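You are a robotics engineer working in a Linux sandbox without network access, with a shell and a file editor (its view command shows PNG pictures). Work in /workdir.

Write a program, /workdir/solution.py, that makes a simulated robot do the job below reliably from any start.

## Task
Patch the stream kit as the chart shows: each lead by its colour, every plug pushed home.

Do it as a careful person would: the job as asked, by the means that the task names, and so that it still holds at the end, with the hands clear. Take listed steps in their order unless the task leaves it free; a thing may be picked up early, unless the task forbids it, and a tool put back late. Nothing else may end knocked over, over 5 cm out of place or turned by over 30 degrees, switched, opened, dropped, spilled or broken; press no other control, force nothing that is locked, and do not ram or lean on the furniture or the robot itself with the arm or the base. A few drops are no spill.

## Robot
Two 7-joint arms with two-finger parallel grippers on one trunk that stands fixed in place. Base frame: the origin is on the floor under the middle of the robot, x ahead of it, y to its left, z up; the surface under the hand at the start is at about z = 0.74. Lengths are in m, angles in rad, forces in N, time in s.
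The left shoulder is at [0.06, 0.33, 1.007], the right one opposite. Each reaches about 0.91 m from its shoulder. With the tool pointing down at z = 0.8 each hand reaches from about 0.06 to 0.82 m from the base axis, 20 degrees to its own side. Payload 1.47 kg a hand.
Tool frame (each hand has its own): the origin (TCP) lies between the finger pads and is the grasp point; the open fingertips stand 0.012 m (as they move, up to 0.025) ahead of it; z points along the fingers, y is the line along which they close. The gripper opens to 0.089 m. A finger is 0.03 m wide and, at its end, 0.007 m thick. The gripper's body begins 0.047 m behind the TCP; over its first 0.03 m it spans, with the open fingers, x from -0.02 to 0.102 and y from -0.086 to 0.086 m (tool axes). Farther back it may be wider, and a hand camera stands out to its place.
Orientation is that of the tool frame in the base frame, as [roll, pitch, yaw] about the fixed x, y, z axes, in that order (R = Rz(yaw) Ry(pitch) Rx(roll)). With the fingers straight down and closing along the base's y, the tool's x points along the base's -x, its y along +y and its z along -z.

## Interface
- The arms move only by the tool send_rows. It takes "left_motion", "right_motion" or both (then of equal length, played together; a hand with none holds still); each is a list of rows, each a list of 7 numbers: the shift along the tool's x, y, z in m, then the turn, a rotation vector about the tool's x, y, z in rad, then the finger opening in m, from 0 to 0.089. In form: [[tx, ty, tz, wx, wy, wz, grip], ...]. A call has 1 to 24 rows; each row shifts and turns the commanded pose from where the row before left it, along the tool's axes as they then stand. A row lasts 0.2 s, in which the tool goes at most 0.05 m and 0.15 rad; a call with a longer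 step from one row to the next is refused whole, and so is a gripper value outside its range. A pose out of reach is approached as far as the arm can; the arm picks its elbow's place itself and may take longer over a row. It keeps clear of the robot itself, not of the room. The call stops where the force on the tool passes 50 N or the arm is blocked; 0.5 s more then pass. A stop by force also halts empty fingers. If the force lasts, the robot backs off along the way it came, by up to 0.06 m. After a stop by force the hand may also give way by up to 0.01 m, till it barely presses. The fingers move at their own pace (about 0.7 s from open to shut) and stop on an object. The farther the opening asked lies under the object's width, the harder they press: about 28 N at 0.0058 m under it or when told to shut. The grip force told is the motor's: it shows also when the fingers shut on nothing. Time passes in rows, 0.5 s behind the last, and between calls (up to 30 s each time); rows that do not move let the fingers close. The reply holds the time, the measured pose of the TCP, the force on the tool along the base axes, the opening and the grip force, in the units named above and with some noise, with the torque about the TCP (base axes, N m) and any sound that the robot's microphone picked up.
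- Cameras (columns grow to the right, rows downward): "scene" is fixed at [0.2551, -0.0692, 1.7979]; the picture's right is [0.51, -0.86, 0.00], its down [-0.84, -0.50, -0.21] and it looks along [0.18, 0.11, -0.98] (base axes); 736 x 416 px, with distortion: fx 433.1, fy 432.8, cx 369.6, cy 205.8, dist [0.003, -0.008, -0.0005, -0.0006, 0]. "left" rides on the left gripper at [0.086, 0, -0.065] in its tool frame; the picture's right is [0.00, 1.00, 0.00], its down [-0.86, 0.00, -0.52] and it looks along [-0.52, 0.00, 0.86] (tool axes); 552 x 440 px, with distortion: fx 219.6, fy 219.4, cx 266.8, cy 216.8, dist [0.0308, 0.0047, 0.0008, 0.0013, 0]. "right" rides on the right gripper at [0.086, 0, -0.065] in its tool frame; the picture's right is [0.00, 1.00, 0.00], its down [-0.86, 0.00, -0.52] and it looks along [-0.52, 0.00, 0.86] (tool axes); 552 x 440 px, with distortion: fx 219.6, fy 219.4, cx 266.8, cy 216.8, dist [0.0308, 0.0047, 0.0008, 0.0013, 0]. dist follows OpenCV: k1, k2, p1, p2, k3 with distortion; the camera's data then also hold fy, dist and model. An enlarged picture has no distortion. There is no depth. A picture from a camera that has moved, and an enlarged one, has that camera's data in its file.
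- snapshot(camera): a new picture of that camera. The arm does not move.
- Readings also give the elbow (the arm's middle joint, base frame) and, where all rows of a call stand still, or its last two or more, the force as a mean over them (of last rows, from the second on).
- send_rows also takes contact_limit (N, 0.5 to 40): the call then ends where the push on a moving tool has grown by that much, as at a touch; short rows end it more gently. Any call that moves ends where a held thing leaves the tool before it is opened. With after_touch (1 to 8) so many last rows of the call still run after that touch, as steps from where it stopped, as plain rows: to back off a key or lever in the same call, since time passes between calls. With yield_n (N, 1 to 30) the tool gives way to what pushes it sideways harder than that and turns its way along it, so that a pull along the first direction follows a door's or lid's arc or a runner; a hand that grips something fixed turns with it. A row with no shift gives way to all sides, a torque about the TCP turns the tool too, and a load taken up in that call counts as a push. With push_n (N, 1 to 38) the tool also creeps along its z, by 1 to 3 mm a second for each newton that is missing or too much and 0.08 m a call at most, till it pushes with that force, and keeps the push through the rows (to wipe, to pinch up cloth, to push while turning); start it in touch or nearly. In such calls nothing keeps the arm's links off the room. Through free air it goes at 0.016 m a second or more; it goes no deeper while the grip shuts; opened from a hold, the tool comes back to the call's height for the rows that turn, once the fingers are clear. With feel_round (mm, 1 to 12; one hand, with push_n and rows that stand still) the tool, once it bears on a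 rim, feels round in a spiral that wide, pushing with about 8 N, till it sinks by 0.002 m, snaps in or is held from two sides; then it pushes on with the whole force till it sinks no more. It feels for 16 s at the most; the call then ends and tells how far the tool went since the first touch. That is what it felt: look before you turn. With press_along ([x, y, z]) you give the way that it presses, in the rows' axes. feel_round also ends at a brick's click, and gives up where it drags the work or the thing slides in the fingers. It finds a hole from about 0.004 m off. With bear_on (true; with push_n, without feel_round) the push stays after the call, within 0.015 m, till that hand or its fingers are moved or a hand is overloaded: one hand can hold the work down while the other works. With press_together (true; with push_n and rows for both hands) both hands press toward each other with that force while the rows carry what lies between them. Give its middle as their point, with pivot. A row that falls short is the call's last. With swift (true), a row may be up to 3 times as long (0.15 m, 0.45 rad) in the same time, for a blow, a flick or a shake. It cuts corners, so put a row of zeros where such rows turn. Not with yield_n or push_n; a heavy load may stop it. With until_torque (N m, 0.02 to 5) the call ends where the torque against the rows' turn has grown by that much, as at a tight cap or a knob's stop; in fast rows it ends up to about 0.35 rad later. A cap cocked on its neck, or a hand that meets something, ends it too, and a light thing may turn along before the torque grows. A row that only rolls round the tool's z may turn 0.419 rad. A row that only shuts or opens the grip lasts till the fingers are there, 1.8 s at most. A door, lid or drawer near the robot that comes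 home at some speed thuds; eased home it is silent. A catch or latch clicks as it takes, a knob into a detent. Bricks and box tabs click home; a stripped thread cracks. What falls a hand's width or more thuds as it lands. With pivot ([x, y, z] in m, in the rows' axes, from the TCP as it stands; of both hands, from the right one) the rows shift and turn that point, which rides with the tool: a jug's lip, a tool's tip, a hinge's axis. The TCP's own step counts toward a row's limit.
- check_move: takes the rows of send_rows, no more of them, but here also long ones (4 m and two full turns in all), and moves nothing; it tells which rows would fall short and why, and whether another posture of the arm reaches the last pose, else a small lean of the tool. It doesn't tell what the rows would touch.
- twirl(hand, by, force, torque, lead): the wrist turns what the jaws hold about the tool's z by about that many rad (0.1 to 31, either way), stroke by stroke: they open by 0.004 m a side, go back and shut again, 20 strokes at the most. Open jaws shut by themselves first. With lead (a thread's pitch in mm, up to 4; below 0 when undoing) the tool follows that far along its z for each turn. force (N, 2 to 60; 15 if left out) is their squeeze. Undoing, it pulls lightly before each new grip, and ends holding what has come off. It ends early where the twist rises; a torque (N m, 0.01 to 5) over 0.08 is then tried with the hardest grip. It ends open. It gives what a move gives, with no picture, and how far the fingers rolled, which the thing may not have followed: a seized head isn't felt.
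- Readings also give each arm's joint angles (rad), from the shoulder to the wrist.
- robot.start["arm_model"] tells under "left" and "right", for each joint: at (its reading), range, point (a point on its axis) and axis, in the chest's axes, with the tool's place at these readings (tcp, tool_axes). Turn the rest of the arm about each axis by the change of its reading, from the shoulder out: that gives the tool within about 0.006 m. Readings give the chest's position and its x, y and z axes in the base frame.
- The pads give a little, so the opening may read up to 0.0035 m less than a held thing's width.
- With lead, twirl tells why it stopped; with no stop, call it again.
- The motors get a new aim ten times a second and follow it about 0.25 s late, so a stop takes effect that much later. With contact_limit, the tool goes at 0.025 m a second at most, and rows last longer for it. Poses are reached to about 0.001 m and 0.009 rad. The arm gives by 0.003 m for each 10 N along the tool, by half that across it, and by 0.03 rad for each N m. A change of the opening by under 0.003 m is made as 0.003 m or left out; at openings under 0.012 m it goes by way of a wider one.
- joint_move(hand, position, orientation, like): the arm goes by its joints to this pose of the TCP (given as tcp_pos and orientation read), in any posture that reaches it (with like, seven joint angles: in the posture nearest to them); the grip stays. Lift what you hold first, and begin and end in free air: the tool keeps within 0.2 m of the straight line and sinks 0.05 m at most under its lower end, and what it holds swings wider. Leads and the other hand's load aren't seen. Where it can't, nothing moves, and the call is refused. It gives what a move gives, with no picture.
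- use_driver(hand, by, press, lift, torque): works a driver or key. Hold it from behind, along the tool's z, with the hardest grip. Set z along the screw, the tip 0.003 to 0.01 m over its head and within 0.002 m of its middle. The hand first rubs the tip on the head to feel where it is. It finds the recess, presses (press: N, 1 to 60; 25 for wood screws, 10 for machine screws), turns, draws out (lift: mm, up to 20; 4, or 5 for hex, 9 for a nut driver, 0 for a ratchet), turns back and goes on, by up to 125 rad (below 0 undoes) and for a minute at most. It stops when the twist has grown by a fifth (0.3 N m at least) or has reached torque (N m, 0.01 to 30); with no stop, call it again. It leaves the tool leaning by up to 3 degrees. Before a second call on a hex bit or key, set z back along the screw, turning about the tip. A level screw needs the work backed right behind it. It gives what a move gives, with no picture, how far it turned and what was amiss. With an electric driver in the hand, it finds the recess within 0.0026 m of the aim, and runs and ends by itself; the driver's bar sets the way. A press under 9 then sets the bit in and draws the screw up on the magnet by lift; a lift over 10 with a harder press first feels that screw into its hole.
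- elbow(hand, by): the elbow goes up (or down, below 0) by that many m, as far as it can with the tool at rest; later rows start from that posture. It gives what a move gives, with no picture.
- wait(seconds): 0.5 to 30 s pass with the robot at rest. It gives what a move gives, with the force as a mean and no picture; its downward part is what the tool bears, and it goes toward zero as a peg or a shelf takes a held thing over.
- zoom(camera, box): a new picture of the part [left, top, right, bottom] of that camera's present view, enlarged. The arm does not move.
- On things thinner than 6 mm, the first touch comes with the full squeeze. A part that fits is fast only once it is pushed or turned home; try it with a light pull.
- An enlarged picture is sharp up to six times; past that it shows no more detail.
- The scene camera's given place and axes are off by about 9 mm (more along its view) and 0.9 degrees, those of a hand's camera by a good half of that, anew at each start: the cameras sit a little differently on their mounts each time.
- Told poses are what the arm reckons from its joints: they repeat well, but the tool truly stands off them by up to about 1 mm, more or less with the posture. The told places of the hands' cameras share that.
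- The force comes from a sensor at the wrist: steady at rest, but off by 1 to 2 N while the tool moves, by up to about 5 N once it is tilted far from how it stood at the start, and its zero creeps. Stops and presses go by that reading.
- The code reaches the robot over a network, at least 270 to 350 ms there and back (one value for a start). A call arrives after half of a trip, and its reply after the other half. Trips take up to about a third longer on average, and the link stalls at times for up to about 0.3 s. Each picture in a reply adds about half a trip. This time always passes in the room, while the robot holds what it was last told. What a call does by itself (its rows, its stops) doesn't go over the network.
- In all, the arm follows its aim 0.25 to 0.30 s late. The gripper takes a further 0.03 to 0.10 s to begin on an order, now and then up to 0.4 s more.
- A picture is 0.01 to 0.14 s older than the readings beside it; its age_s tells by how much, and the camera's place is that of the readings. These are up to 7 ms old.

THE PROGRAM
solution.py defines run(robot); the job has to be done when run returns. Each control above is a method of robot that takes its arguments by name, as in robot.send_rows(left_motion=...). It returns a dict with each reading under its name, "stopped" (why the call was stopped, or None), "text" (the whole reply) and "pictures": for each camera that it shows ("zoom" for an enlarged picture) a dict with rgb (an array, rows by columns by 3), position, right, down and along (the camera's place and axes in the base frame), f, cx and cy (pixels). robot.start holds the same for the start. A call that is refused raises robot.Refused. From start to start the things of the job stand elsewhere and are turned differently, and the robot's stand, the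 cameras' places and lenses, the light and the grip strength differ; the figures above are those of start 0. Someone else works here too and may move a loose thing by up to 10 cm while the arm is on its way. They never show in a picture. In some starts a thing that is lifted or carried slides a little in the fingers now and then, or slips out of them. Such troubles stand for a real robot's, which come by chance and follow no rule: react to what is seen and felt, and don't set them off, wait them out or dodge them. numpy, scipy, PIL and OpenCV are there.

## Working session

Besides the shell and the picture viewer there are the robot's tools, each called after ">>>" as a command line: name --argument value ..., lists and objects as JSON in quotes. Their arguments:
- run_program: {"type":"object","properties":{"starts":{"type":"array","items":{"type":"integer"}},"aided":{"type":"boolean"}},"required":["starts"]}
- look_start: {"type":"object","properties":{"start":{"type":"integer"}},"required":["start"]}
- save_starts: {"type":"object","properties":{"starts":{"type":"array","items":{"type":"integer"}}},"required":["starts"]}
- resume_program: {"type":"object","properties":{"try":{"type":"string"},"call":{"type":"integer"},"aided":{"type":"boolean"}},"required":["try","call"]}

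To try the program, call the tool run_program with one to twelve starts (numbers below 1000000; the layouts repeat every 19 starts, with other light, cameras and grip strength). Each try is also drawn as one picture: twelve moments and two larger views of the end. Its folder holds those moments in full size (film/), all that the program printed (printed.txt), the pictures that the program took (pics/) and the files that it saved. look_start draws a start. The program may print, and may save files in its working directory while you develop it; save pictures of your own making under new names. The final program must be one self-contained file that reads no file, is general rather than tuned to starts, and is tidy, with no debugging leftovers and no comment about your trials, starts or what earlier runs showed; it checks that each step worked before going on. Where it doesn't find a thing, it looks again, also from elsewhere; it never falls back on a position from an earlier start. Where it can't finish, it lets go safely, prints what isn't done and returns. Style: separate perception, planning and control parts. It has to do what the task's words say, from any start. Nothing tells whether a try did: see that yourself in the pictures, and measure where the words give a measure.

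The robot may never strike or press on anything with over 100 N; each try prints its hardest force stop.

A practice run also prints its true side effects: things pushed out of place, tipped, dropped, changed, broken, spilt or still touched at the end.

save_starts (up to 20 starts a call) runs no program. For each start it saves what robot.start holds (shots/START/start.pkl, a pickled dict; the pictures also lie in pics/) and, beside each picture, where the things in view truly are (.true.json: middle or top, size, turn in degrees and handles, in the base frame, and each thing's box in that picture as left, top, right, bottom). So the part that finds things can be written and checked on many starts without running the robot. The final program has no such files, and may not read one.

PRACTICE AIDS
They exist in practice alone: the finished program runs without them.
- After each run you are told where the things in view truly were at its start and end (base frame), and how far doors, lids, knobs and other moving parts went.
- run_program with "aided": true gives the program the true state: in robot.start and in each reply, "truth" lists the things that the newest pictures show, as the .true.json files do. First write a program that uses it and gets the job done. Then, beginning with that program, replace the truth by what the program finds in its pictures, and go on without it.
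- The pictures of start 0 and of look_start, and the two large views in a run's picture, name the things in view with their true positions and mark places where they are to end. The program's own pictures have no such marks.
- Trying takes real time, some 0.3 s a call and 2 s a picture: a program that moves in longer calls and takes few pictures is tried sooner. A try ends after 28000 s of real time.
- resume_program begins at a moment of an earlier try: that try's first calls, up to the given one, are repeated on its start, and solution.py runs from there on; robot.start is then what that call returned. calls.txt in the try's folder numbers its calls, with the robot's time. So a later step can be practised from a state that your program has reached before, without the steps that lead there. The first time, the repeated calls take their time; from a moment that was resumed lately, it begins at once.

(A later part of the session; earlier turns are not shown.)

>>> run_program --starts '[111,117,118,119,120,121,122,123,124,125,126,219]' --aided true

```text
start 111: the program ran to its end; ended at 1255 s after 593 calls; force stops 0; side effects: none; picture: runs/039_start111/film.png
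truly, at the start (base frame, m): red lead middle [0.454, 0.219, 0.743]; red plug middle [0.412, 0.344, 0.747], turned 37.0 degrees; red plug middle [0.456, 0.359, 0.747], turned 31.0 degrees; blue lead middle [0.32, 0.369, 0.743]; blue plug middle [0.296, 0.505, 0.747], turned 26.0 degrees; blue plug middle [0.342, 0.505, 0.747], turned 10.0 degrees; yellow lead middle [0.325, 0.004, 0.743]; yellow plug middle [0.294, 0.087, 0.747], turned 133.0 degrees; yellow plug middle [0.339, 0.098, 0.747], turned 165.0 degrees; green lead middle [0.367, -0.096, 0.743]; green plug middle [0.415, 0.034, 0.747], turned 146.0 degrees; green plug middle [0.455, 0.01, 0.747], turned 133.0 degrees; purple lead middle [0.312, -0.204, 0.744]; purple plug middle [0.285, -0.077, 0.747], turned -38.0 degrees; purple plug middle [0.331, -0.076, 0.748], turned -89.0 degrees; patch chart middle [0.7, 0.218, 0.873], turned -89.0 degrees
truly, at the end (base frame, m): red lead middle [0.509, 0.361, 0.869]; red plug middle [0.512, 0.515, 0.79], turned -59.0 degrees; red plug middle [0.512, 0.23, 0.79], turned -76.0 degrees; blue lead middle [0.5, 0.311, 0.85]; blue plug middle [0.512, 0.385, 0.79], turned -39.0 degrees; blue plug middle [0.512, 0.19, 0.79], turned -95.0 degrees; yellow lead middle [0.498, 0.019, 0.865]; yellow plug middle [0.512, 0.11, 0.79], turned -48.0 degrees; yellow plug middle [0.512, -0.028, 0.79], turned -86.0 degrees; green lead middle [0.476, -0.081, 0.807]; green plug middle [0.512, 0.07, 0.79], turned -52.0 degrees; green plug middle [0.512, -0.175, 0.79], turned -69.0 degrees; purple lead middle [0.478, -0.186, 0.819]; purple plug middle [0.512, -0.072, 0.799], turned 90.0 degrees; purple plug middle [0.512, -0.285, 0.799], turned -92.0 degrees
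MODEM NET: the plug lies askew in the fingers
All ten plugs are home.

start 117: the program ran to its end; ended at 1286 s after 592 calls; force stops 0; side effects: none; picture: runs/039_start117/film.png
truly, at the start (base frame, m): red lead middle [0.453, 0.154, 0.743]; red plug middle [0.443, 0.292, 0.747], turned 49.0 degrees; red plug middle [0.489, 0.287, 0.747], turned 18.0 degrees; blue lead middle [0.494, 0.418, 0.743]; blue plug middle [0.433, 0.536, 0.747], turned 43.0 degrees; blue plug middle [0.473, 0.557, 0.747], turned 34.0 degrees; yellow lead middle [0.334, 0.044, 0.743]; yellow plug middle [0.354, 0.181, 0.747], turned -1.0 degrees; yellow plug middle [0.398, 0.166, 0.747], turned 87.0 degrees; green lead middle [0.47, -0.106, 0.743]; green plug middle [0.461, 0.032, 0.747], turned 53.0 degrees; green plug middle [0.507, 0.027, 0.747], turned 158.0 degrees; purple lead middle [0.397, -0.252, 0.743]; purple plug middle [0.338, -0.137, 0.747], turned -68.0 degrees; purple plug middle [0.383, -0.124, 0.747], turned -80.0 degrees; patch chart middle [0.837, 0.083, 0.873], turned -78.0 degrees
truly, at the end (base frame, m): red lead middle [0.562, 0.353, 0.874]; red plug middle [0.562, 0.515, 0.79], turned -36.0 degrees; red plug middle [0.562, 0.23, 0.79], turned -74.0 degrees; blue lead middle [0.544, 0.326, 0.849]; blue plug middle [0.562, 0.385, 0.79], turned -75.0 degrees; blue plug middle [0.562, 0.19, 0.79], turned -84.0 degrees; yellow lead middle [0.521, 0.005, 0.805]; yellow plug middle [0.562, 0.11, 0.79], turned -1.0 degrees; yellow plug middle [0.562, -0.028, 0.79], turned -82.0 degrees; green lead middle [0.519, -0.083, 0.826]; green plug middle [0.562, 0.07, 0.79], turned -38.0 degrees; green plug middle [0.562, -0.175, 0.79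], turned -62.0 degrees; purple lead middle [0.542, -0.18, 0.83]; purple plug middle [0.562, -0.072, 0.799], turned 89.0 degrees; purple plug middle [0.562, -0.285, 0.799], turned -91.0 degrees
All ten plugs are home.

start 118: the program ran to its end; ended at 1262 s after 591 calls; force stops 0; side effects: none; picture: runs/039_start118/film.png
truly, at the start (base frame, m): red lead middle [0.4, 0.091, 0.743]; red plug middle [0.347, 0.208, 0.747], turned 49.0 degrees; red plug middle [0.387, 0.231, 0.747], turned 39.0 degrees; blue lead middle [0.259, 0.31, 0.743]; blue plug middle [0.298, 0.443, 0.747], turned -1.0 degrees; blue plug middle [0.339, 0.422, 0.747], turned -16.0 degrees; yellow lead middle [0.295, -0.056, 0.743]; yellow plug middle [0.257, 0.077, 0.747], turned 25.0 degrees; yellow plug middle [0.303, 0.082, 0.747], turned 168.0 degrees; green lead middle [0.395, -0.193, 0.743]; green plug middle [0.359, -0.06, 0.747], turned 61.0 degrees; green plug middle [0.405, -0.056, 0.747], turned 152.0 degrees; purple lead middle [0.22, -0.356, 0.743]; purple plug middle [0.236, -0.227, 0.747], turned -35.0 degrees; purple plug middle [0.28, -0.241, 0.747], turned -31.0 degrees; patch chart middle [0.71, 0.096, 0.873], turned -104.0 degrees
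truly, at the end (base frame, m): red lead middle [0.417, 0.208, 0.824]; red plug middle [0.462, 0.365, 0.79], turned -66.0 degrees; red plug middle [0.462, 0.08, 0.79], turned -92.0 degrees; blue lead middle [0.402, 0.117, 0.825]; blue plug middle [0.462, 0.235, 0.79], turned -58.0 degrees; blue plug middle [0.462, 0.04, 0.79], turned -81.0 degrees; yellow lead middle [0.415, -0.147, 0.809]; yellow plug middle [0.462, -0.178, 0.79], turned -85.0 degrees; green lead middle [0.438, -0.236, 0.803]; green plug middle [0.462, -0.08, 0.79], turned -39.0 degrees; green plug middle [0.462, -0.325, 0.79], turned -59.0 degrees; purple lead middle [0.43, -0.34, 0.813]; purple plug middle [0.462, -0.222, 0.799], turned 90.0 degrees; purple plug middle [0.462, -0.435, 0.799], turned -91.0 degrees
SCREEN IN: a finger landed on something
All ten plugs are home.

start 119: the program ran to its end; ended at 1318 s after 629 calls; force stops 0; side effects: none; picture: runs/039_start119/film.png
truly, at the start (base frame, m): red lead middle [0.503, 0.126, 0.743]; red plug middle [0.517, 0.263, 0.747], turned 65.0 degrees; red plug middle [0.561, 0.251, 0.747], turned 8.0 degrees; blue lead middle [0.431, 0.224, 0.743]; blue plug middle [0.426, 0.352, 0.747], turned 26.0 degrees; blue plug middle [0.472, 0.349, 0.747], turned 2.0 degrees; yellow lead middle [0.379, 0.008, 0.743]; yellow plug middle [0.389, 0.145, 0.747], turned -3.0 degrees; yellow plug middle [0.434, 0.134, 0.747], turned 160.0 degrees; green lead middle [0.54, -0.166, 0.743]; green plug middle [0.48, -0.042, 0.747], turned 36.0 degrees; green plug middle [0.524, -0.029, 0.747], turned 70.0 degrees; purple lead middle [0.395, -0.354, 0.743]; purple plug middle [0.39, -0.224, 0.747], turned -93.0 degrees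; purple plug middle [0.436, -0.231, 0.747], turned -105.0 degrees
truly, at the end (base frame, m): red lead middle [0.58, 0.263, 0.83]; red plug middle [0.612, 0.415, 0.79], turned 13.0 degrees; red plug middle [0.612, 0.13, 0.79], turned -83.0 degrees; blue lead middle [0.548, 0.173, 0.811]; blue plug middle [0.612, 0.285, 0.79], turned -72.0 degrees; blue plug middle [0.612, 0.09, 0.79], turned -88.0 degrees; yellow lead middle [0.567, -0.094, 0.805]; yellow plug middle [0.612, 0.01, 0.79], turned -22.0 degrees; yellow plug middle [0.612, -0.128, 0.79], turned -88.0 degrees; green lead middle [0.571, -0.187, 0.831]; green plug middle [0.612, -0.03, 0.79], turned -41.0 degrees; green plug middle [0.612, -0.275, 0.79], turned -61.0 degrees; purple lead middle [0.59, -0.279, 0.829]; purple plug middle [0.612, -0.172, 0.799], turned 89.0 degrees; purple plug middle [0.612, -0.385, 0.799], turned -91.0 degrees
All ten plugs are home.

start 120: the program ran to its end; ended at 1270 s after 600 calls; force stops 0; side effects: none; picture: runs/039_start120/film.png
truly, at the start (base frame, m): red lead middle [0.347, 0.151, 0.743]; red plug middle [0.347, 0.289, 0.747], turned 21.0 degrees; red plug middle [0.392, 0.281, 0.747], turned 61.0 degrees; blue lead middle [0.232, 0.291, 0.743]; blue plug middle [0.244, 0.429, 0.747], turned -7.0 degrees; blue plug middle [0.289, 0.418, 0.747], turned 1.0 degrees; yellow lead middle [0.257, -0.047, 0.743]; yellow plug middle [0.249, 0.091, 0.747], turned 120.0 degrees; yellow plug middle [0.294, 0.086, 0.747], turned 154.0 degrees; green lead middle [0.4, -0.191, 0.743]; green plug middle [0.352, -0.065, 0.747], turned 26.0 degrees; green plug middle [0.396, -0.052, 0.747], turned -177.0 degrees; purple lead middle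 [0.246, -0.31, 0.743]; purple plug middle [0.227, -0.182, 0.747], turned -87.0 degrees; purple plug middle [0.273, -0.184, 0.747], turned -98.0 degrees; patch chart middle [0.721, 0.083, 0.873], turned -96.0 degrees
truly, at the end (base frame, m): red lead middle [0.428, 0.246, 0.831]; red plug middle [0.462, 0.415, 0.79], turned -15.0 degrees; red plug middle [0.462, 0.13, 0.79], turned -83.0 degrees; blue lead middle [0.416, 0.179, 0.81]; blue plug middle [0.462, 0.285, 0.79], turned -38.0 degrees; blue plug middle [0.462, 0.09, 0.79], turned -85.0 degrees; yellow lead middle [0.42, -0.099, 0.806]; yellow plug middle [0.462, 0.01, 0.79], turned -39.0 degrees; yellow plug middle [0.462, -0.128, 0.79], turned -76.0 degrees; green lead middle [0.418, -0.177, 0.828]; green plug middle [0.462, -0.03, 0.79], turned 12.0 degrees; green plug middle [0.462, -0.275, 0.79], turned -70.0 degrees; purple lead middle [0.441, -0.278, 0.834]; purple plug middle [0.462, -0.385, 0.799], turned -91.0 degrees
All ten plugs are home.

start 121: the program ran to its end; ended at 1241 s after 602 calls; force stops 0; side effects: none; picture: runs/039_start121/film.png
truly, at the start (base frame, m): red lead middle [0.362, 0.062, 0.743]; red plug middle [0.322, 0.196, 0.747], turned 83.0 degrees; red plug middle [0.383, 0.199, 0.748], turned -36.0 degrees; blue lead middle [0.374, 0.233, 0.743]; blue plug middle [0.315, 0.358, 0.747], turned 62.0 degrees; blue plug middle [0.36, 0.371, 0.747], turned 32.0 degrees; yellow lead middle [0.305, -0.143, 0.743]; yellow plug middle [0.255, -0.014, 0.747], turned -166.0 degrees; yellow plug middle [0.291, -0.008, 0.747], turned 41.0 degrees; green lead middle [0.359, -0.226, 0.744]; green plug middle [0.363, -0.088, 0.747], turned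 177.0 degrees; green plug middle [0.397, -0.096, 0.747], turned 77.0 degrees; purple lead middle [0.328, -0.325, 0.744]; purple plug middle [0.243, -0.222, 0.747], turned 122.0 degrees; purple plug middle [0.281, -0.21, 0.748], turned -55.0 degrees; patch chart middle [0.739, -0.11, 0.873], turned -79.0 degrees
truly, at the end (base frame, m): red lead middle [0.452, 0.202, 0.82]; red plug middle [0.462, 0.365, 0.79], turned 15.0 degrees; red plug middle [0.462, 0.08, 0.79], turned 101.0 degrees; blue lead middle [0.431, 0.111, 0.8]; blue plug middle [0.462, 0.235, 0.79], turned 80.0 degrees; blue plug middle [0.462, 0.04, 0.79], turned -86.0 degrees; yellow lead middle [0.411, -0.146, 0.813]; yellow plug middle [0.462, -0.04, 0.79], turned -39.0 degrees; yellow plug middle [0.462, -0.178, 0.79], turned -91.0 degrees; green lead middle [0.423, -0.239, 0.828]; green plug middle [0.462, -0.08, 0.79], turned -38.0 degrees; green plug middle [0.462, -0.325, 0.79], turned -60.0 degrees; purple lead middle [0.44, -0.328, 0.827]; purple plug middle [0.462, -0.223, 0.799], turned 90.0 degrees; purple plug middle [0.462, -0.435, 0.799], turned -91.0 degrees
All ten plugs are home.

start 122: the program ran to its end; ended at 1105 s after 539 calls; force stops 0; side effects: none; picture: runs/039_start122/film.png
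truly, at the start (base frame, m): red lead middle [0.464, 0.047, 0.743]; red plug middle [0.468, 0.185, 0.747], turned 28.0 degrees; red plug middle [0.513, 0.176, 0.747], turned 13.0 degrees; blue lead middle [0.377, 0.23, 0.743]; blue plug middle [0.404, 0.365, 0.747], turned 5.0 degrees; blue plug middle [0.447, 0.349, 0.747], turned -11.0 degrees; yellow lead middle [0.36, -0.058, 0.743]; yellow plug middle [0.333, 0.078, 0.747], turned 20.0 degrees; yellow plug middle [0.38, 0.079, 0.747], turned 164.0 degrees; green lead middle [0.445, -0.193, 0.743]; green plug middle [0.452, -0.056, 0.747], turned 25.0 degrees; green plug middle [0.497, -0.065, 0.747], turned 74.0 degrees; purple lead middle [0.368, -0.331, 0.743]; purple plug middle [0.33, -0.207, 0.747], turned -78.0 degrees; purple plug middle [0.376, -0.202, 0.747], turned -90.0 degrees; patch chart middle [0.811, -0.015, 0.873], turned -81.0 degrees
truly, at the end (base frame, m): red lead middle [0.561, 0.212, 0.869]; red plug middle [0.562, 0.365, 0.79], turned -34.0 degrees; red plug middle [0.562, 0.08, 0.79], turned -75.0 degrees; blue lead middle [0.552, 0.159, 0.852]; blue plug middle [0.562, 0.235, 0.79], turned -58.0 degrees; blue plug middle [0.562, 0.04, 0.79], turned -86.0 degrees; yellow lead middle [0.514, -0.148, 0.81]; yellow plug middle [0.562, -0.04, 0.79], turned -44.0 degrees; yellow plug middle [0.562, -0.178, 0.79], turned -77.0 degrees; green lead middle [0.537, -0.225, 0.801]; green plug middle [0.562, -0.08, 0.79], turned -20.0 degrees; green plug middle [0.562, -0.325, 0.79], turned -84.0 degrees; purple lead middle [0.528, -0.343, 0.815]; purple plug middle [0.562, -0.222, 0.799], turned 90.0 degrees; purple plug middle [0.562, -0.435, 0.799], turned -92.0 degrees
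All ten plugs are home.

start 123: the program ran to its end; ended at 1466 s after 666 calls; force stops 0; side effects: none; picture: runs/039_start123/film.png
truly, at the start (base frame, m): red lead middle [0.401, -0.016, 0.743]; red plug middle [0.356, 0.108, 0.747], turned 37.0 degrees; red plug middle [0.399, 0.124, 0.747], turned 32.0 degrees; blue lead middle [0.27, 0.092, 0.743]; blue plug middle [0.253, 0.229, 0.747], turned 16.0 degrees; blue plug middle [0.299, 0.227, 0.747], turned 14.0 degrees; yellow lead middle [0.255, -0.154, 0.743]; yellow plug middle [0.229, -0.019, 0.747], turned 104.0 degrees; yellow plug middle [0.274, -0.017, 0.747], turned 166.0 degrees; green lead middle [0.407, -0.279, 0.743]; green plug middle [0.36, -0.159, 0.747], turned 42.0 degrees; green plug middle [0.401, -0.138, 0.747], turned 166.0 degrees; purple lead middle [0.322, -0.402, 0.743]; purple plug middle [0.27, -0.287, 0.747], turned -67.0 degrees; purple plug middle [0.315, -0.269, 0.747], turned 98.0 degrees; patch chart middle [0.651, 0.029, 0.873], turned -90.0 degrees
truly, at the end (base frame, m): red lead middle [0.451, 0.152, 0.872]; red plug middle [0.462, 0.315, 0.79], turned -57.0 degrees; red plug middle [0.462, 0.03, 0.79], turned -88.0 degrees; blue lead middle [0.453, 0.113, 0.849]; blue plug middle [0.462, 0.185, 0.79], turned -36.0 degrees; blue plug middle [0.462, -0.01, 0.79], turned -90.0 degrees; yellow lead middle [0.412, -0.196, 0.812]; yellow plug middle [0.462, -0.09, 0.79], turned -40.0 degrees; yellow plug middle [0.462, -0.228, 0.79], turned -85.0 degrees; green lead middle [0.498, -0.245, 0.861]; green plug middle [0.462, -0.13, 0.79], turned 68.0 degrees; green plug middle [0.462, -0.375, 0.79], turned 91.0 degrees; purple lead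 middle [0.413, -0.405, 0.811]; purple plug middle [0.462, -0.272, 0.799], turned -90.0 degrees; purple plug middle [0.462, -0.485, 0.799], turned -90.0 degrees; windshield middle [0.35, 0.87, 0.77], turned -90.0 degrees
SCREEN IN: the fingers did not close on the plug
All ten plugs are home.

start 124: the program ran to its end; ended at 1082 s after 518 calls; force stops 0; side effects: none; picture: runs/039_start124/film.png
truly, at the start (base frame, m): red lead middle [0.387, 0.02, 0.743]; red plug middle [0.34, 0.15, 0.747], turned 23.0 degrees; red plug middle [0.385, 0.158, 0.747], turned 32.0 degrees; blue lead middle [0.289, 0.132, 0.743]; blue plug middle [0.307, 0.269, 0.747], turned 6.0 degrees; blue plug middle [0.351, 0.256, 0.747], turned -7.0 degrees; yellow lead middle [0.249, -0.177, 0.743]; green lead middle [0.398, -0.257, 0.743]; green plug middle [0.34, -0.137, 0.747], turned 32.0 degrees; green plug middle [0.382, -0.118, 0.747], turned -171.0 degrees; purple lead middle [0.226, -0.439, 0.743]; purple plug middle [0.234, -0.31, 0.747], turned -9.0 degrees; purple plug middle [0.278, -0.32, 0.747], turned -98.0 degrees; patch chart middle [0.681, 0.03, 0.873], turned -93.0 degrees; gaffer tape roll middle [0.77, -0.51, 0.764], turned -90.0 degrees
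truly, at the end (base frame, m): red lead middle [0.458, 0.151, 0.873]; red plug middle [0.462, 0.315, 0.79], turned -37.0 degrees; red plug middle [0.462, 0.03, 0.79], turned -75.0 degrees; blue lead middle [0.45, 0.112, 0.848]; blue plug middle [0.462, -0.01, 0.79], turned -83.0 degrees; yellow lead middle [0.412, -0.196, 0.812]; yellow plug middle [0.462, -0.09, 0.79], turned -38.0 degrees; yellow plug middle [0.462, -0.228, 0.79], turned -85.0 degrees; green lead middle [0.424, -0.284, 0.823]; green plug middle [0.462, -0.13, 0.79], turned 22.0 degrees; green plug middle [0.462, -0.375, 0.79], turned -68.0 degrees; purple lead middle [0.44, -0.377, 0.828]; purple plug middle [0.462, -0.272, 0.799], turned 90.0 degrees; purple plug middle [0.462, -0.485, 0.799], turned -91.0 degrees
All ten plugs are home.

start 125: the program ran to its end; ended at 1161 s after 574 calls; force stops 0; side effects: none; picture: runs/039_start125/film.png
truly, at the start (base frame, m): red lead middle [0.438, 0.193, 0.743]; red plug middle [0.447, 0.331, 0.747], turned 12.0 degrees; red plug middle [0.492, 0.32, 0.747], turned 38.0 degrees; blue lead middle [0.324, 0.354, 0.742]; blue plug middle [0.381, 0.479, 0.747], turned -34.0 degrees; blue plug middle [0.419, 0.453, 0.747], turned -34.0 degrees; yellow lead middle [0.393, 0.024, 0.743]; yellow plug middle [0.338, 0.15, 0.747], turned 167.0 degrees; yellow plug middle [0.382, 0.161, 0.747], turned 156.0 degrees; green lead middle [0.441, -0.111, 0.743]; green plug middle [0.471, 0.024, 0.747], turned 154.0 degrees; green plug middle [0.514, 0.006, 0.747], turned 47.0 degrees; purple lead middle [0.469, -0.276, 0.743]; purple plug middle [0.471, -0.146, 0.747], turned -89.0 degrees; purple plug middle [0.516, -0.155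, 0.747], turned -110.0 degrees
truly, at the end (base frame, m): red lead middle [0.522, 0.3, 0.844]; red plug middle [0.562, 0.465, 0.79], turned -1.0 degrees; red plug middle [0.562, 0.18, 0.79], turned -86.0 degrees; blue lead middle [0.511, 0.229, 0.832]; blue plug middle [0.562, 0.335, 0.79], turned -38.0 degrees; blue plug middle [0.562, 0.14, 0.79], turned -75.0 degrees; yellow lead middle [0.511, -0.039, 0.803]; yellow plug middle [0.562, 0.06, 0.79], turned -45.0 degrees; yellow plug middle [0.562, -0.078, 0.79], turned -80.0 degrees; green lead middle [0.518, -0.133, 0.832]; green plug middle [0.562, 0.02, 0.79], turned -47.0 degrees; green plug middle [0.562, -0.225, 0.79], turned -69.0 degrees; purple lead middle [0.538, -0.229, 0.834]; purple plug middle [0.562, -0.122, 0.799], turned 90.0 degrees; purple plug middle [0.562, -0.334, 0.799], turned -90.0 degrees
All ten plugs are home.

start 126: the program ran to its end; ended at 1070 s after 520 calls; force stops 0; side effects: none; picture: runs/039_start126/film.png
truly, at the start (base frame, m): red lead middle [0.433, 0.135, 0.743]; red plug middle [0.378, 0.26, 0.747], turned 27.0 degrees; red plug middle [0.422, 0.274, 0.747], turned 30.0 degrees; blue lead middle [0.261, 0.274, 0.741]; blue plug middle [0.309, 0.403, 0.747], turned -30.0 degrees; blue plug middle [0.349, 0.38, 0.747], turned -30.0 degrees; yellow lead middle [0.35, -0.08, 0.743]; yellow plug middle [0.317, 0.054, 0.747], turned 149.0 degrees; yellow plug middle [0.363, 0.057, 0.747], turned 152.0 degrees; green lead middle [0.399, -0.221, 0.743]; green plug middle [0.393, -0.083, 0.747], turned 160.0 degrees; green plug middle [0.438, -0.089, 0.747], turned 115.0 degrees; purple lead middle [0.282, -0.4, 0.743]; purple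 plug middle [0.3, -0.272, 0.747], turned -102.0 degrees; purple plug middle [0.344, -0.286, 0.747], turned -108.0 degrees; patch chart middle [0.758, -0.105, 0.873], turned -85.0 degrees
truly, at the end (base frame, m): red lead middle [0.481, 0.199, 0.829]; red plug middle [0.512, 0.365, 0.79], turned 35.0 degrees; red plug middle [0.512, 0.08, 0.79], turned -77.0 degrees; blue lead middle [0.465, 0.131, 0.816]; blue plug middle [0.512, 0.235, 0.79], turned -44.0 degrees; blue plug middle [0.512, 0.04, 0.79], turned -77.0 degrees; yellow lead middle [0.444, -0.14, 0.832]; yellow plug middle [0.512, -0.04, 0.79], turned -133.0 degrees; yellow plug middle [0.512, -0.178, 0.79], turned -86.0 degrees; green lead middle [0.47, -0.232, 0.812]; green plug middle [0.512, -0.08, 0.79], turned -60.0 degrees; green plug middle [0.512, -0.325, 0.79], turned -69.0 degrees; purple lead middle [0.49, -0.331, 0.826]; purple plug middle [0.512, -0.222, 0.799], turned 90.0 degrees; purple plug middle [0.512, -0.435, 0.799], turned -91.0 degrees
All ten plugs are home.

start 219: the program ran to its end; ended at 1136 s after 550 calls; force stops 0; side effects: none; picture: runs/039_start219/film.png
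truly, at the start (base frame, m): red lead middle [0.387, 0.02, 0.743]; red plug middle [0.34, 0.15, 0.747], turned 23.0 degrees; red plug middle [0.385, 0.158, 0.747], turned 32.0 degrees; blue lead middle [0.289, 0.132, 0.743]; blue plug middle [0.307, 0.269, 0.747], turned 6.0 degrees; blue plug middle [0.351, 0.256, 0.747], turned -7.0 degrees; yellow lead middle [0.249, -0.177, 0.743]; yellow plug middle [0.237, -0.039, 0.747], turned 72.0 degrees; yellow plug middle [0.283, -0.043, 0.747], turned 142.0 degrees; green lead middle [0.398, -0.257, 0.743]; green plug middle [0.34, -0.137, 0.747], turned 32.0 degrees; green plug middle [0.382, -0.118, 0.747], turned -171.0 degrees; purple lead middle [0.226, -0.439, 0.743]; purple plug middle [0.234, -0.31, 0.747], turned -9.0 degrees; purple plug middle [0.278, -0.32, 0.747], turned -98.0 degrees; patch chart middle [0.681, 0.03, 0.873], turned -93.0 degrees
truly, at the end (base frame, m): red lead middle [0.444, 0.158, 0.831]; red plug middle [0.462, 0.315, 0.79], turned 44.0 degrees; red plug middle [0.462, 0.03, 0.79], turned -79.0 degrees; blue lead middle [0.405, 0.063, 0.817]; blue plug middle [0.462, 0.185, 0.79], turned -63.0 degrees; blue plug middle [0.462, -0.01, 0.79], turned -87.0 degrees; yellow lead middle [0.412, -0.195, 0.812]; yellow plug middle [0.462, -0.09, 0.79], turned -32.0 degrees; yellow plug middle [0.462, -0.228, 0.79], turned -90.0 degrees; green lead middle [0.43, -0.281, 0.807]; green plug middle [0.462, -0.13, 0.79], turned -20.0 degrees; green plug middle [0.462, -0.375, 0.79], turned -66.0 degrees; purple lead middle [0.444, -0.382, 0.827]; purple plug middle [0.462, -0.272, 0.799], turned 90.0 degrees; purple plug middle [0.462, -0.485, 0.799], turned -91.0 degrees
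All ten plugs are home.
```

```bash
cd /workdir && ls && cat dev/build.sh && wc -l src/*.py && cat src/1_head.py
```

```text
dev
pics
runs
shots
solution.py
src
src_v1
src_v2
src_v3
src_v4
src_v5
start0
v
#!/bin/bash
cd /workdir
if [ "$1" = final ]; then cat src/[1-9]_*.py | grep -v '#D$' > solution.py; else cat src/[1-9]_*.py > solution.py; fi
cat src/[1-9]_*.py > dev/sol.py
python3 -c "import ast;ast.parse(open('/workdir/solution.py').read())" && wc -l solution.py
  224 src/1_head.py
  399 src/2_see.py
  113 src/3_hold.py
  498 src/4_plan.py
  699 src/5_ctrl.py
 1933 total
"""Patch the stream kit: each lead goes into the two sockets that the chart names for its colour.

The hand cameras find the kit and are calibrated on its sockets. The sockets are then served from
right to left, so that the hand never leans over a finished plug and no finished cord spans a free
socket. A plug is taken from behind with the hand slanting down, turned upright, measured in the
fingers, felt into its socket and pushed home.
"""
from dataclasses import dataclass, replace
from functools import cached_property
from itertools import islice, product

import cv2
import numpy as np
from scipy.optimize import least_squares
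from scipy.spatial.transform import Rotation
import sys; sys.path.insert(0, '/workdir/dev'); from dbg import Proxy, note, say  #D

# ======================================================================================
# The job, and the shapes of the kit, the plugs and the hand
# ======================================================================================

MM = 0.001
DEG = np.pi / 180
UP = np.array([0.0, 0.0, 1.0])

PATCH_CHART = {
    "red": ("STAGE CAM OUT", "SWITCHER IN 2"),
    "blue": ("CROWD CAM OUT", "SWITCHER IN 3"),
    "yellow": ("SWITCHER PGM", "ENCODER IN"),
    "green": ("SWITCHER VIEW", "SCREEN IN"),
    "purple": ("ENCODER NET", "MODEM NET"),
}

# Kit frame, in mm: origin in the mouth of ENCODER IN, x to the back, y along the row, z up.
SOCKET_Y = {
    "MODEM NET": -257, "SCREEN IN": -147, "ENCODER NET": -44, "ENCODER IN": 0,
    "SWITCHER VIEW": 98, "SWITCHER PGM": 138, "SWITCHER AUX": 178, "SWITCHER IN 3": 218,
    "SWITCHER IN 2": 258, "SWITCHER IN 1": 298, "CROWD CAM OUT": 413, "STAGE CAM OUT": 543,
}
ON_WHITE_CASE = {"MODEM NET"}
TABLE_HEIGHT = 0.74
DEVICE_HEIGHT = 45 * MM
ENCODER = (-30, 80, -69, 25, -45, 0)
KIT_SOLIDS = [  # x from, to, y from, to, z from, to
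    (-30, 80, -290, -224, -45, 0), (-30, 80, -181, -114, -45, 0), ENCODER,
    (-30, 80, 70, 326, -45, 0), (-30, 80, 370, 457, -45, 0), (-30, 80, 501, 588, -45, 0),
    (64, 77, -206, -90, 0, 92),
    *[(65, 73, y - 4, y + 4, 0, 70) for y in (-277, -237, 383, 444, 514, 575)],
]
CHART_FOOT, CHART_LEAN, CHART_TOP = 85 * MM, 0.3, 225 * MM

# The table's colour, and in the same light each lead's hue range (degrees) and least saturation.
TABLE_RGB = np.array([158, 142, 109])
COLOURS = {"red": (-14, 20, 0.52), "yellow": (36, 66, 0.64), "green": (84, 150, 0.38),
           "blue": (192, 238, 0.36), "purple": (250, 312, 0.24)}

GRIP_RADIUS = 7.5 * MM
GRIP_LENGTH = 30 * MM
BOOT_LENGTH = 10 * MM
PINCH = 7 * MM  # where along a plug the pads hold it
CORD_RADIUS = 2.3 * MM
CORD_LENGTH = 0.42
NOSE = (8.0, 11.7)  # the sides of a keyed plug's nose, in mm


@dataclass(frozen=True)
class Shape:
    """A kind of plug. Lengths are counted from the rear shoulder of its grip."""
    keyed: bool
    coloured: float
    length: float
    end_width: float


JACK = Shape(keyed=False, coloured=24 * MM, length=60 * MM, end_width=6.35 * MM)
NET = Shape(keyed=True, coloured=30 * MM, length=43 * MM, end_width=np.mean(NOSE) * MM)

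FINGER_HEEL = np.array([-15, 0, 24.5]) * MM  # the fingertip's corner away from the camera


def shape_for(socket):
    return NET if socket.endswith("NET") else JACK


def shape_of(colour):
    return shape_for(PATCH_CHART[colour][0])


def hand_boxes(opening):
    """The hand as boxes in the tool frame, mirrored in y. The first two are the finger."""
    g = opening / MM / 2
    return np.array([
        (-15, 15, g, g + 7, -14, 24.5), (-9, 9, g, g + 12, -30, 18.5),
        (-12, 12, g, g + 24, -46, -22), (-8, 8, 0, 54 + 0.8 * g, -62, -38),
        (-31, 31, 0, 54, -90, -46), (-38, 38, 0, 54, -150, -90), (-55, 0, 0, 20, -127, -80),
        (73, 100, 0, 17, -100, -66), (90, 116, 0, 17, -105, -80), (0, 80, 0, 12, -140, -90),
        (-48, 48, 0, 48, -290, -150)]) * MM


# ======================================================================================
# Geometry
# ======================================================================================

def unit(v):
    return v / np.linalg.norm(v, axis=-1, keepdims=True)


def level(azimuth):
    """The level unit vector with this azimuth."""
    return np.array([np.cos(azimuth), np.sin(azimuth), 0.0])


def azimuth_of(v):
    return np.arctan2(v[1], v[0])


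def turn(vector):
    return Rotation.from_rotvec(vector).as_matrix()


def turn_between(a, b):
    """The rotation vector from axes a to axes b, in the axes a."""
    return Rotation.from_matrix(a.T @ b).as_rotvec()


def tool_axes(heading, lean):
    """Fingers down and the camera toward the azimuth heading, then leant to the camera's side."""
    x = np.cos(lean) * level(heading) - np.sin(lean) * UP
    z = -np.sin(lean) * level(heading) - np.cos(lean) * UP
    return np.column_stack([x, np.cross(z, x), z])


def box_corners(boxes):
    return np.array([corner for b in boxes for corner in product(b[0:2], b[2:4], b[4:6])])


def box_distance(points, boxes):
    """Signed distance of each point from the nearest of the boxes."""
    out = np.maximum(boxes[:, 0::2] - points[:, None], points[:, None] - boxes[:, 1::2])
    return (np.linalg.norm(np.maximum(out, 0), axis=2) + np.minimum(out.max(2), 0)).min(1)


@dataclass(frozen=True)
class Pose:
    p: np.ndarray
    R: np.ndarray

    def place(self, local):
        return self.p + local @ self.R.T

    def local(self, points):
        return (points - self.p) @ self.R

    def shifted(self, by):
        return Pose(self.p + by, self.R)

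    def toward(self, other, share):
        return Pose(self.p + share * (other.p - self.p), self.R @ turn(share * turn_between(self.R, other.R)))

    def way_to(self, other, step, angle):
        """Evenly spaced poses up to and including the other."""
        n = 1 + int(max(np.linalg.norm(other.p - self.p) / step,
                        np.linalg.norm(turn_between(self.R, other.R)) / angle))
        return [self.toward(other, (i + 1) / n) for i in range(n)]


class Kit(Pose):
    """Where the row of devices stands."""

    @property
    def table(self):
        return self.p[2] - DEVICE_HEIGHT

    @property
    def yaw(self):
        return azimuth_of(self.R[:, 0])

    def socket(self, name):
        return self.place(np.array([0, SOCKET_Y[name] * MM, 0]))


@dataclass(frozen=True, eq=False)
class Plug:
    """A plug by the middle of its rear shoulder and the direction in which it points."""
    colour: str
    rear: np.ndarray
    axis: np.ndarray
    score: float = 1.0

    @property
    def shape(self):
        return shape_of(self.colour)

    @property
    def middle(self):
        return self.at(self.shape.coloured / 2)

    @property
    def tip(self):
        return self.at(self.shape.length)

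    def at(self, s):
        return self.rear + np.multiply.outer(s, self.axis)

    def distance(self, points, start, end):
        """How far the points are from this stretch of the plug's axis."""
        return np.linalg.norm(points - self.at(np.clip((points - self.rear) @ self.axis, start, end)), axis=-1)

    def pivoted(self, rotation, s):
        """The plug turned by this rotation vector about the point s along it."""
        axis = turn(rotation) @ self.axis
        return replace(self, rear=self.at(s) - s * axis, axis=axis)

    def centred(self):
        """A plug that is given in the tool frame, set midway between the fingers."""
        axis = unit(self.axis * [1, 0, 1])
        return Plug(self.colour, self.at(PINCH) * [1, 0, 1] - PINCH * axis, axis)

    def seen_from(self, pose):
        return replace(self, rear=pose.local(self.rear), axis=self.axis @ pose.R)
    def carried_by(self, pose):  #D
        return replace(self, rear=pose.place(self.rear), axis=pose.R @ self.axis)  #D
```

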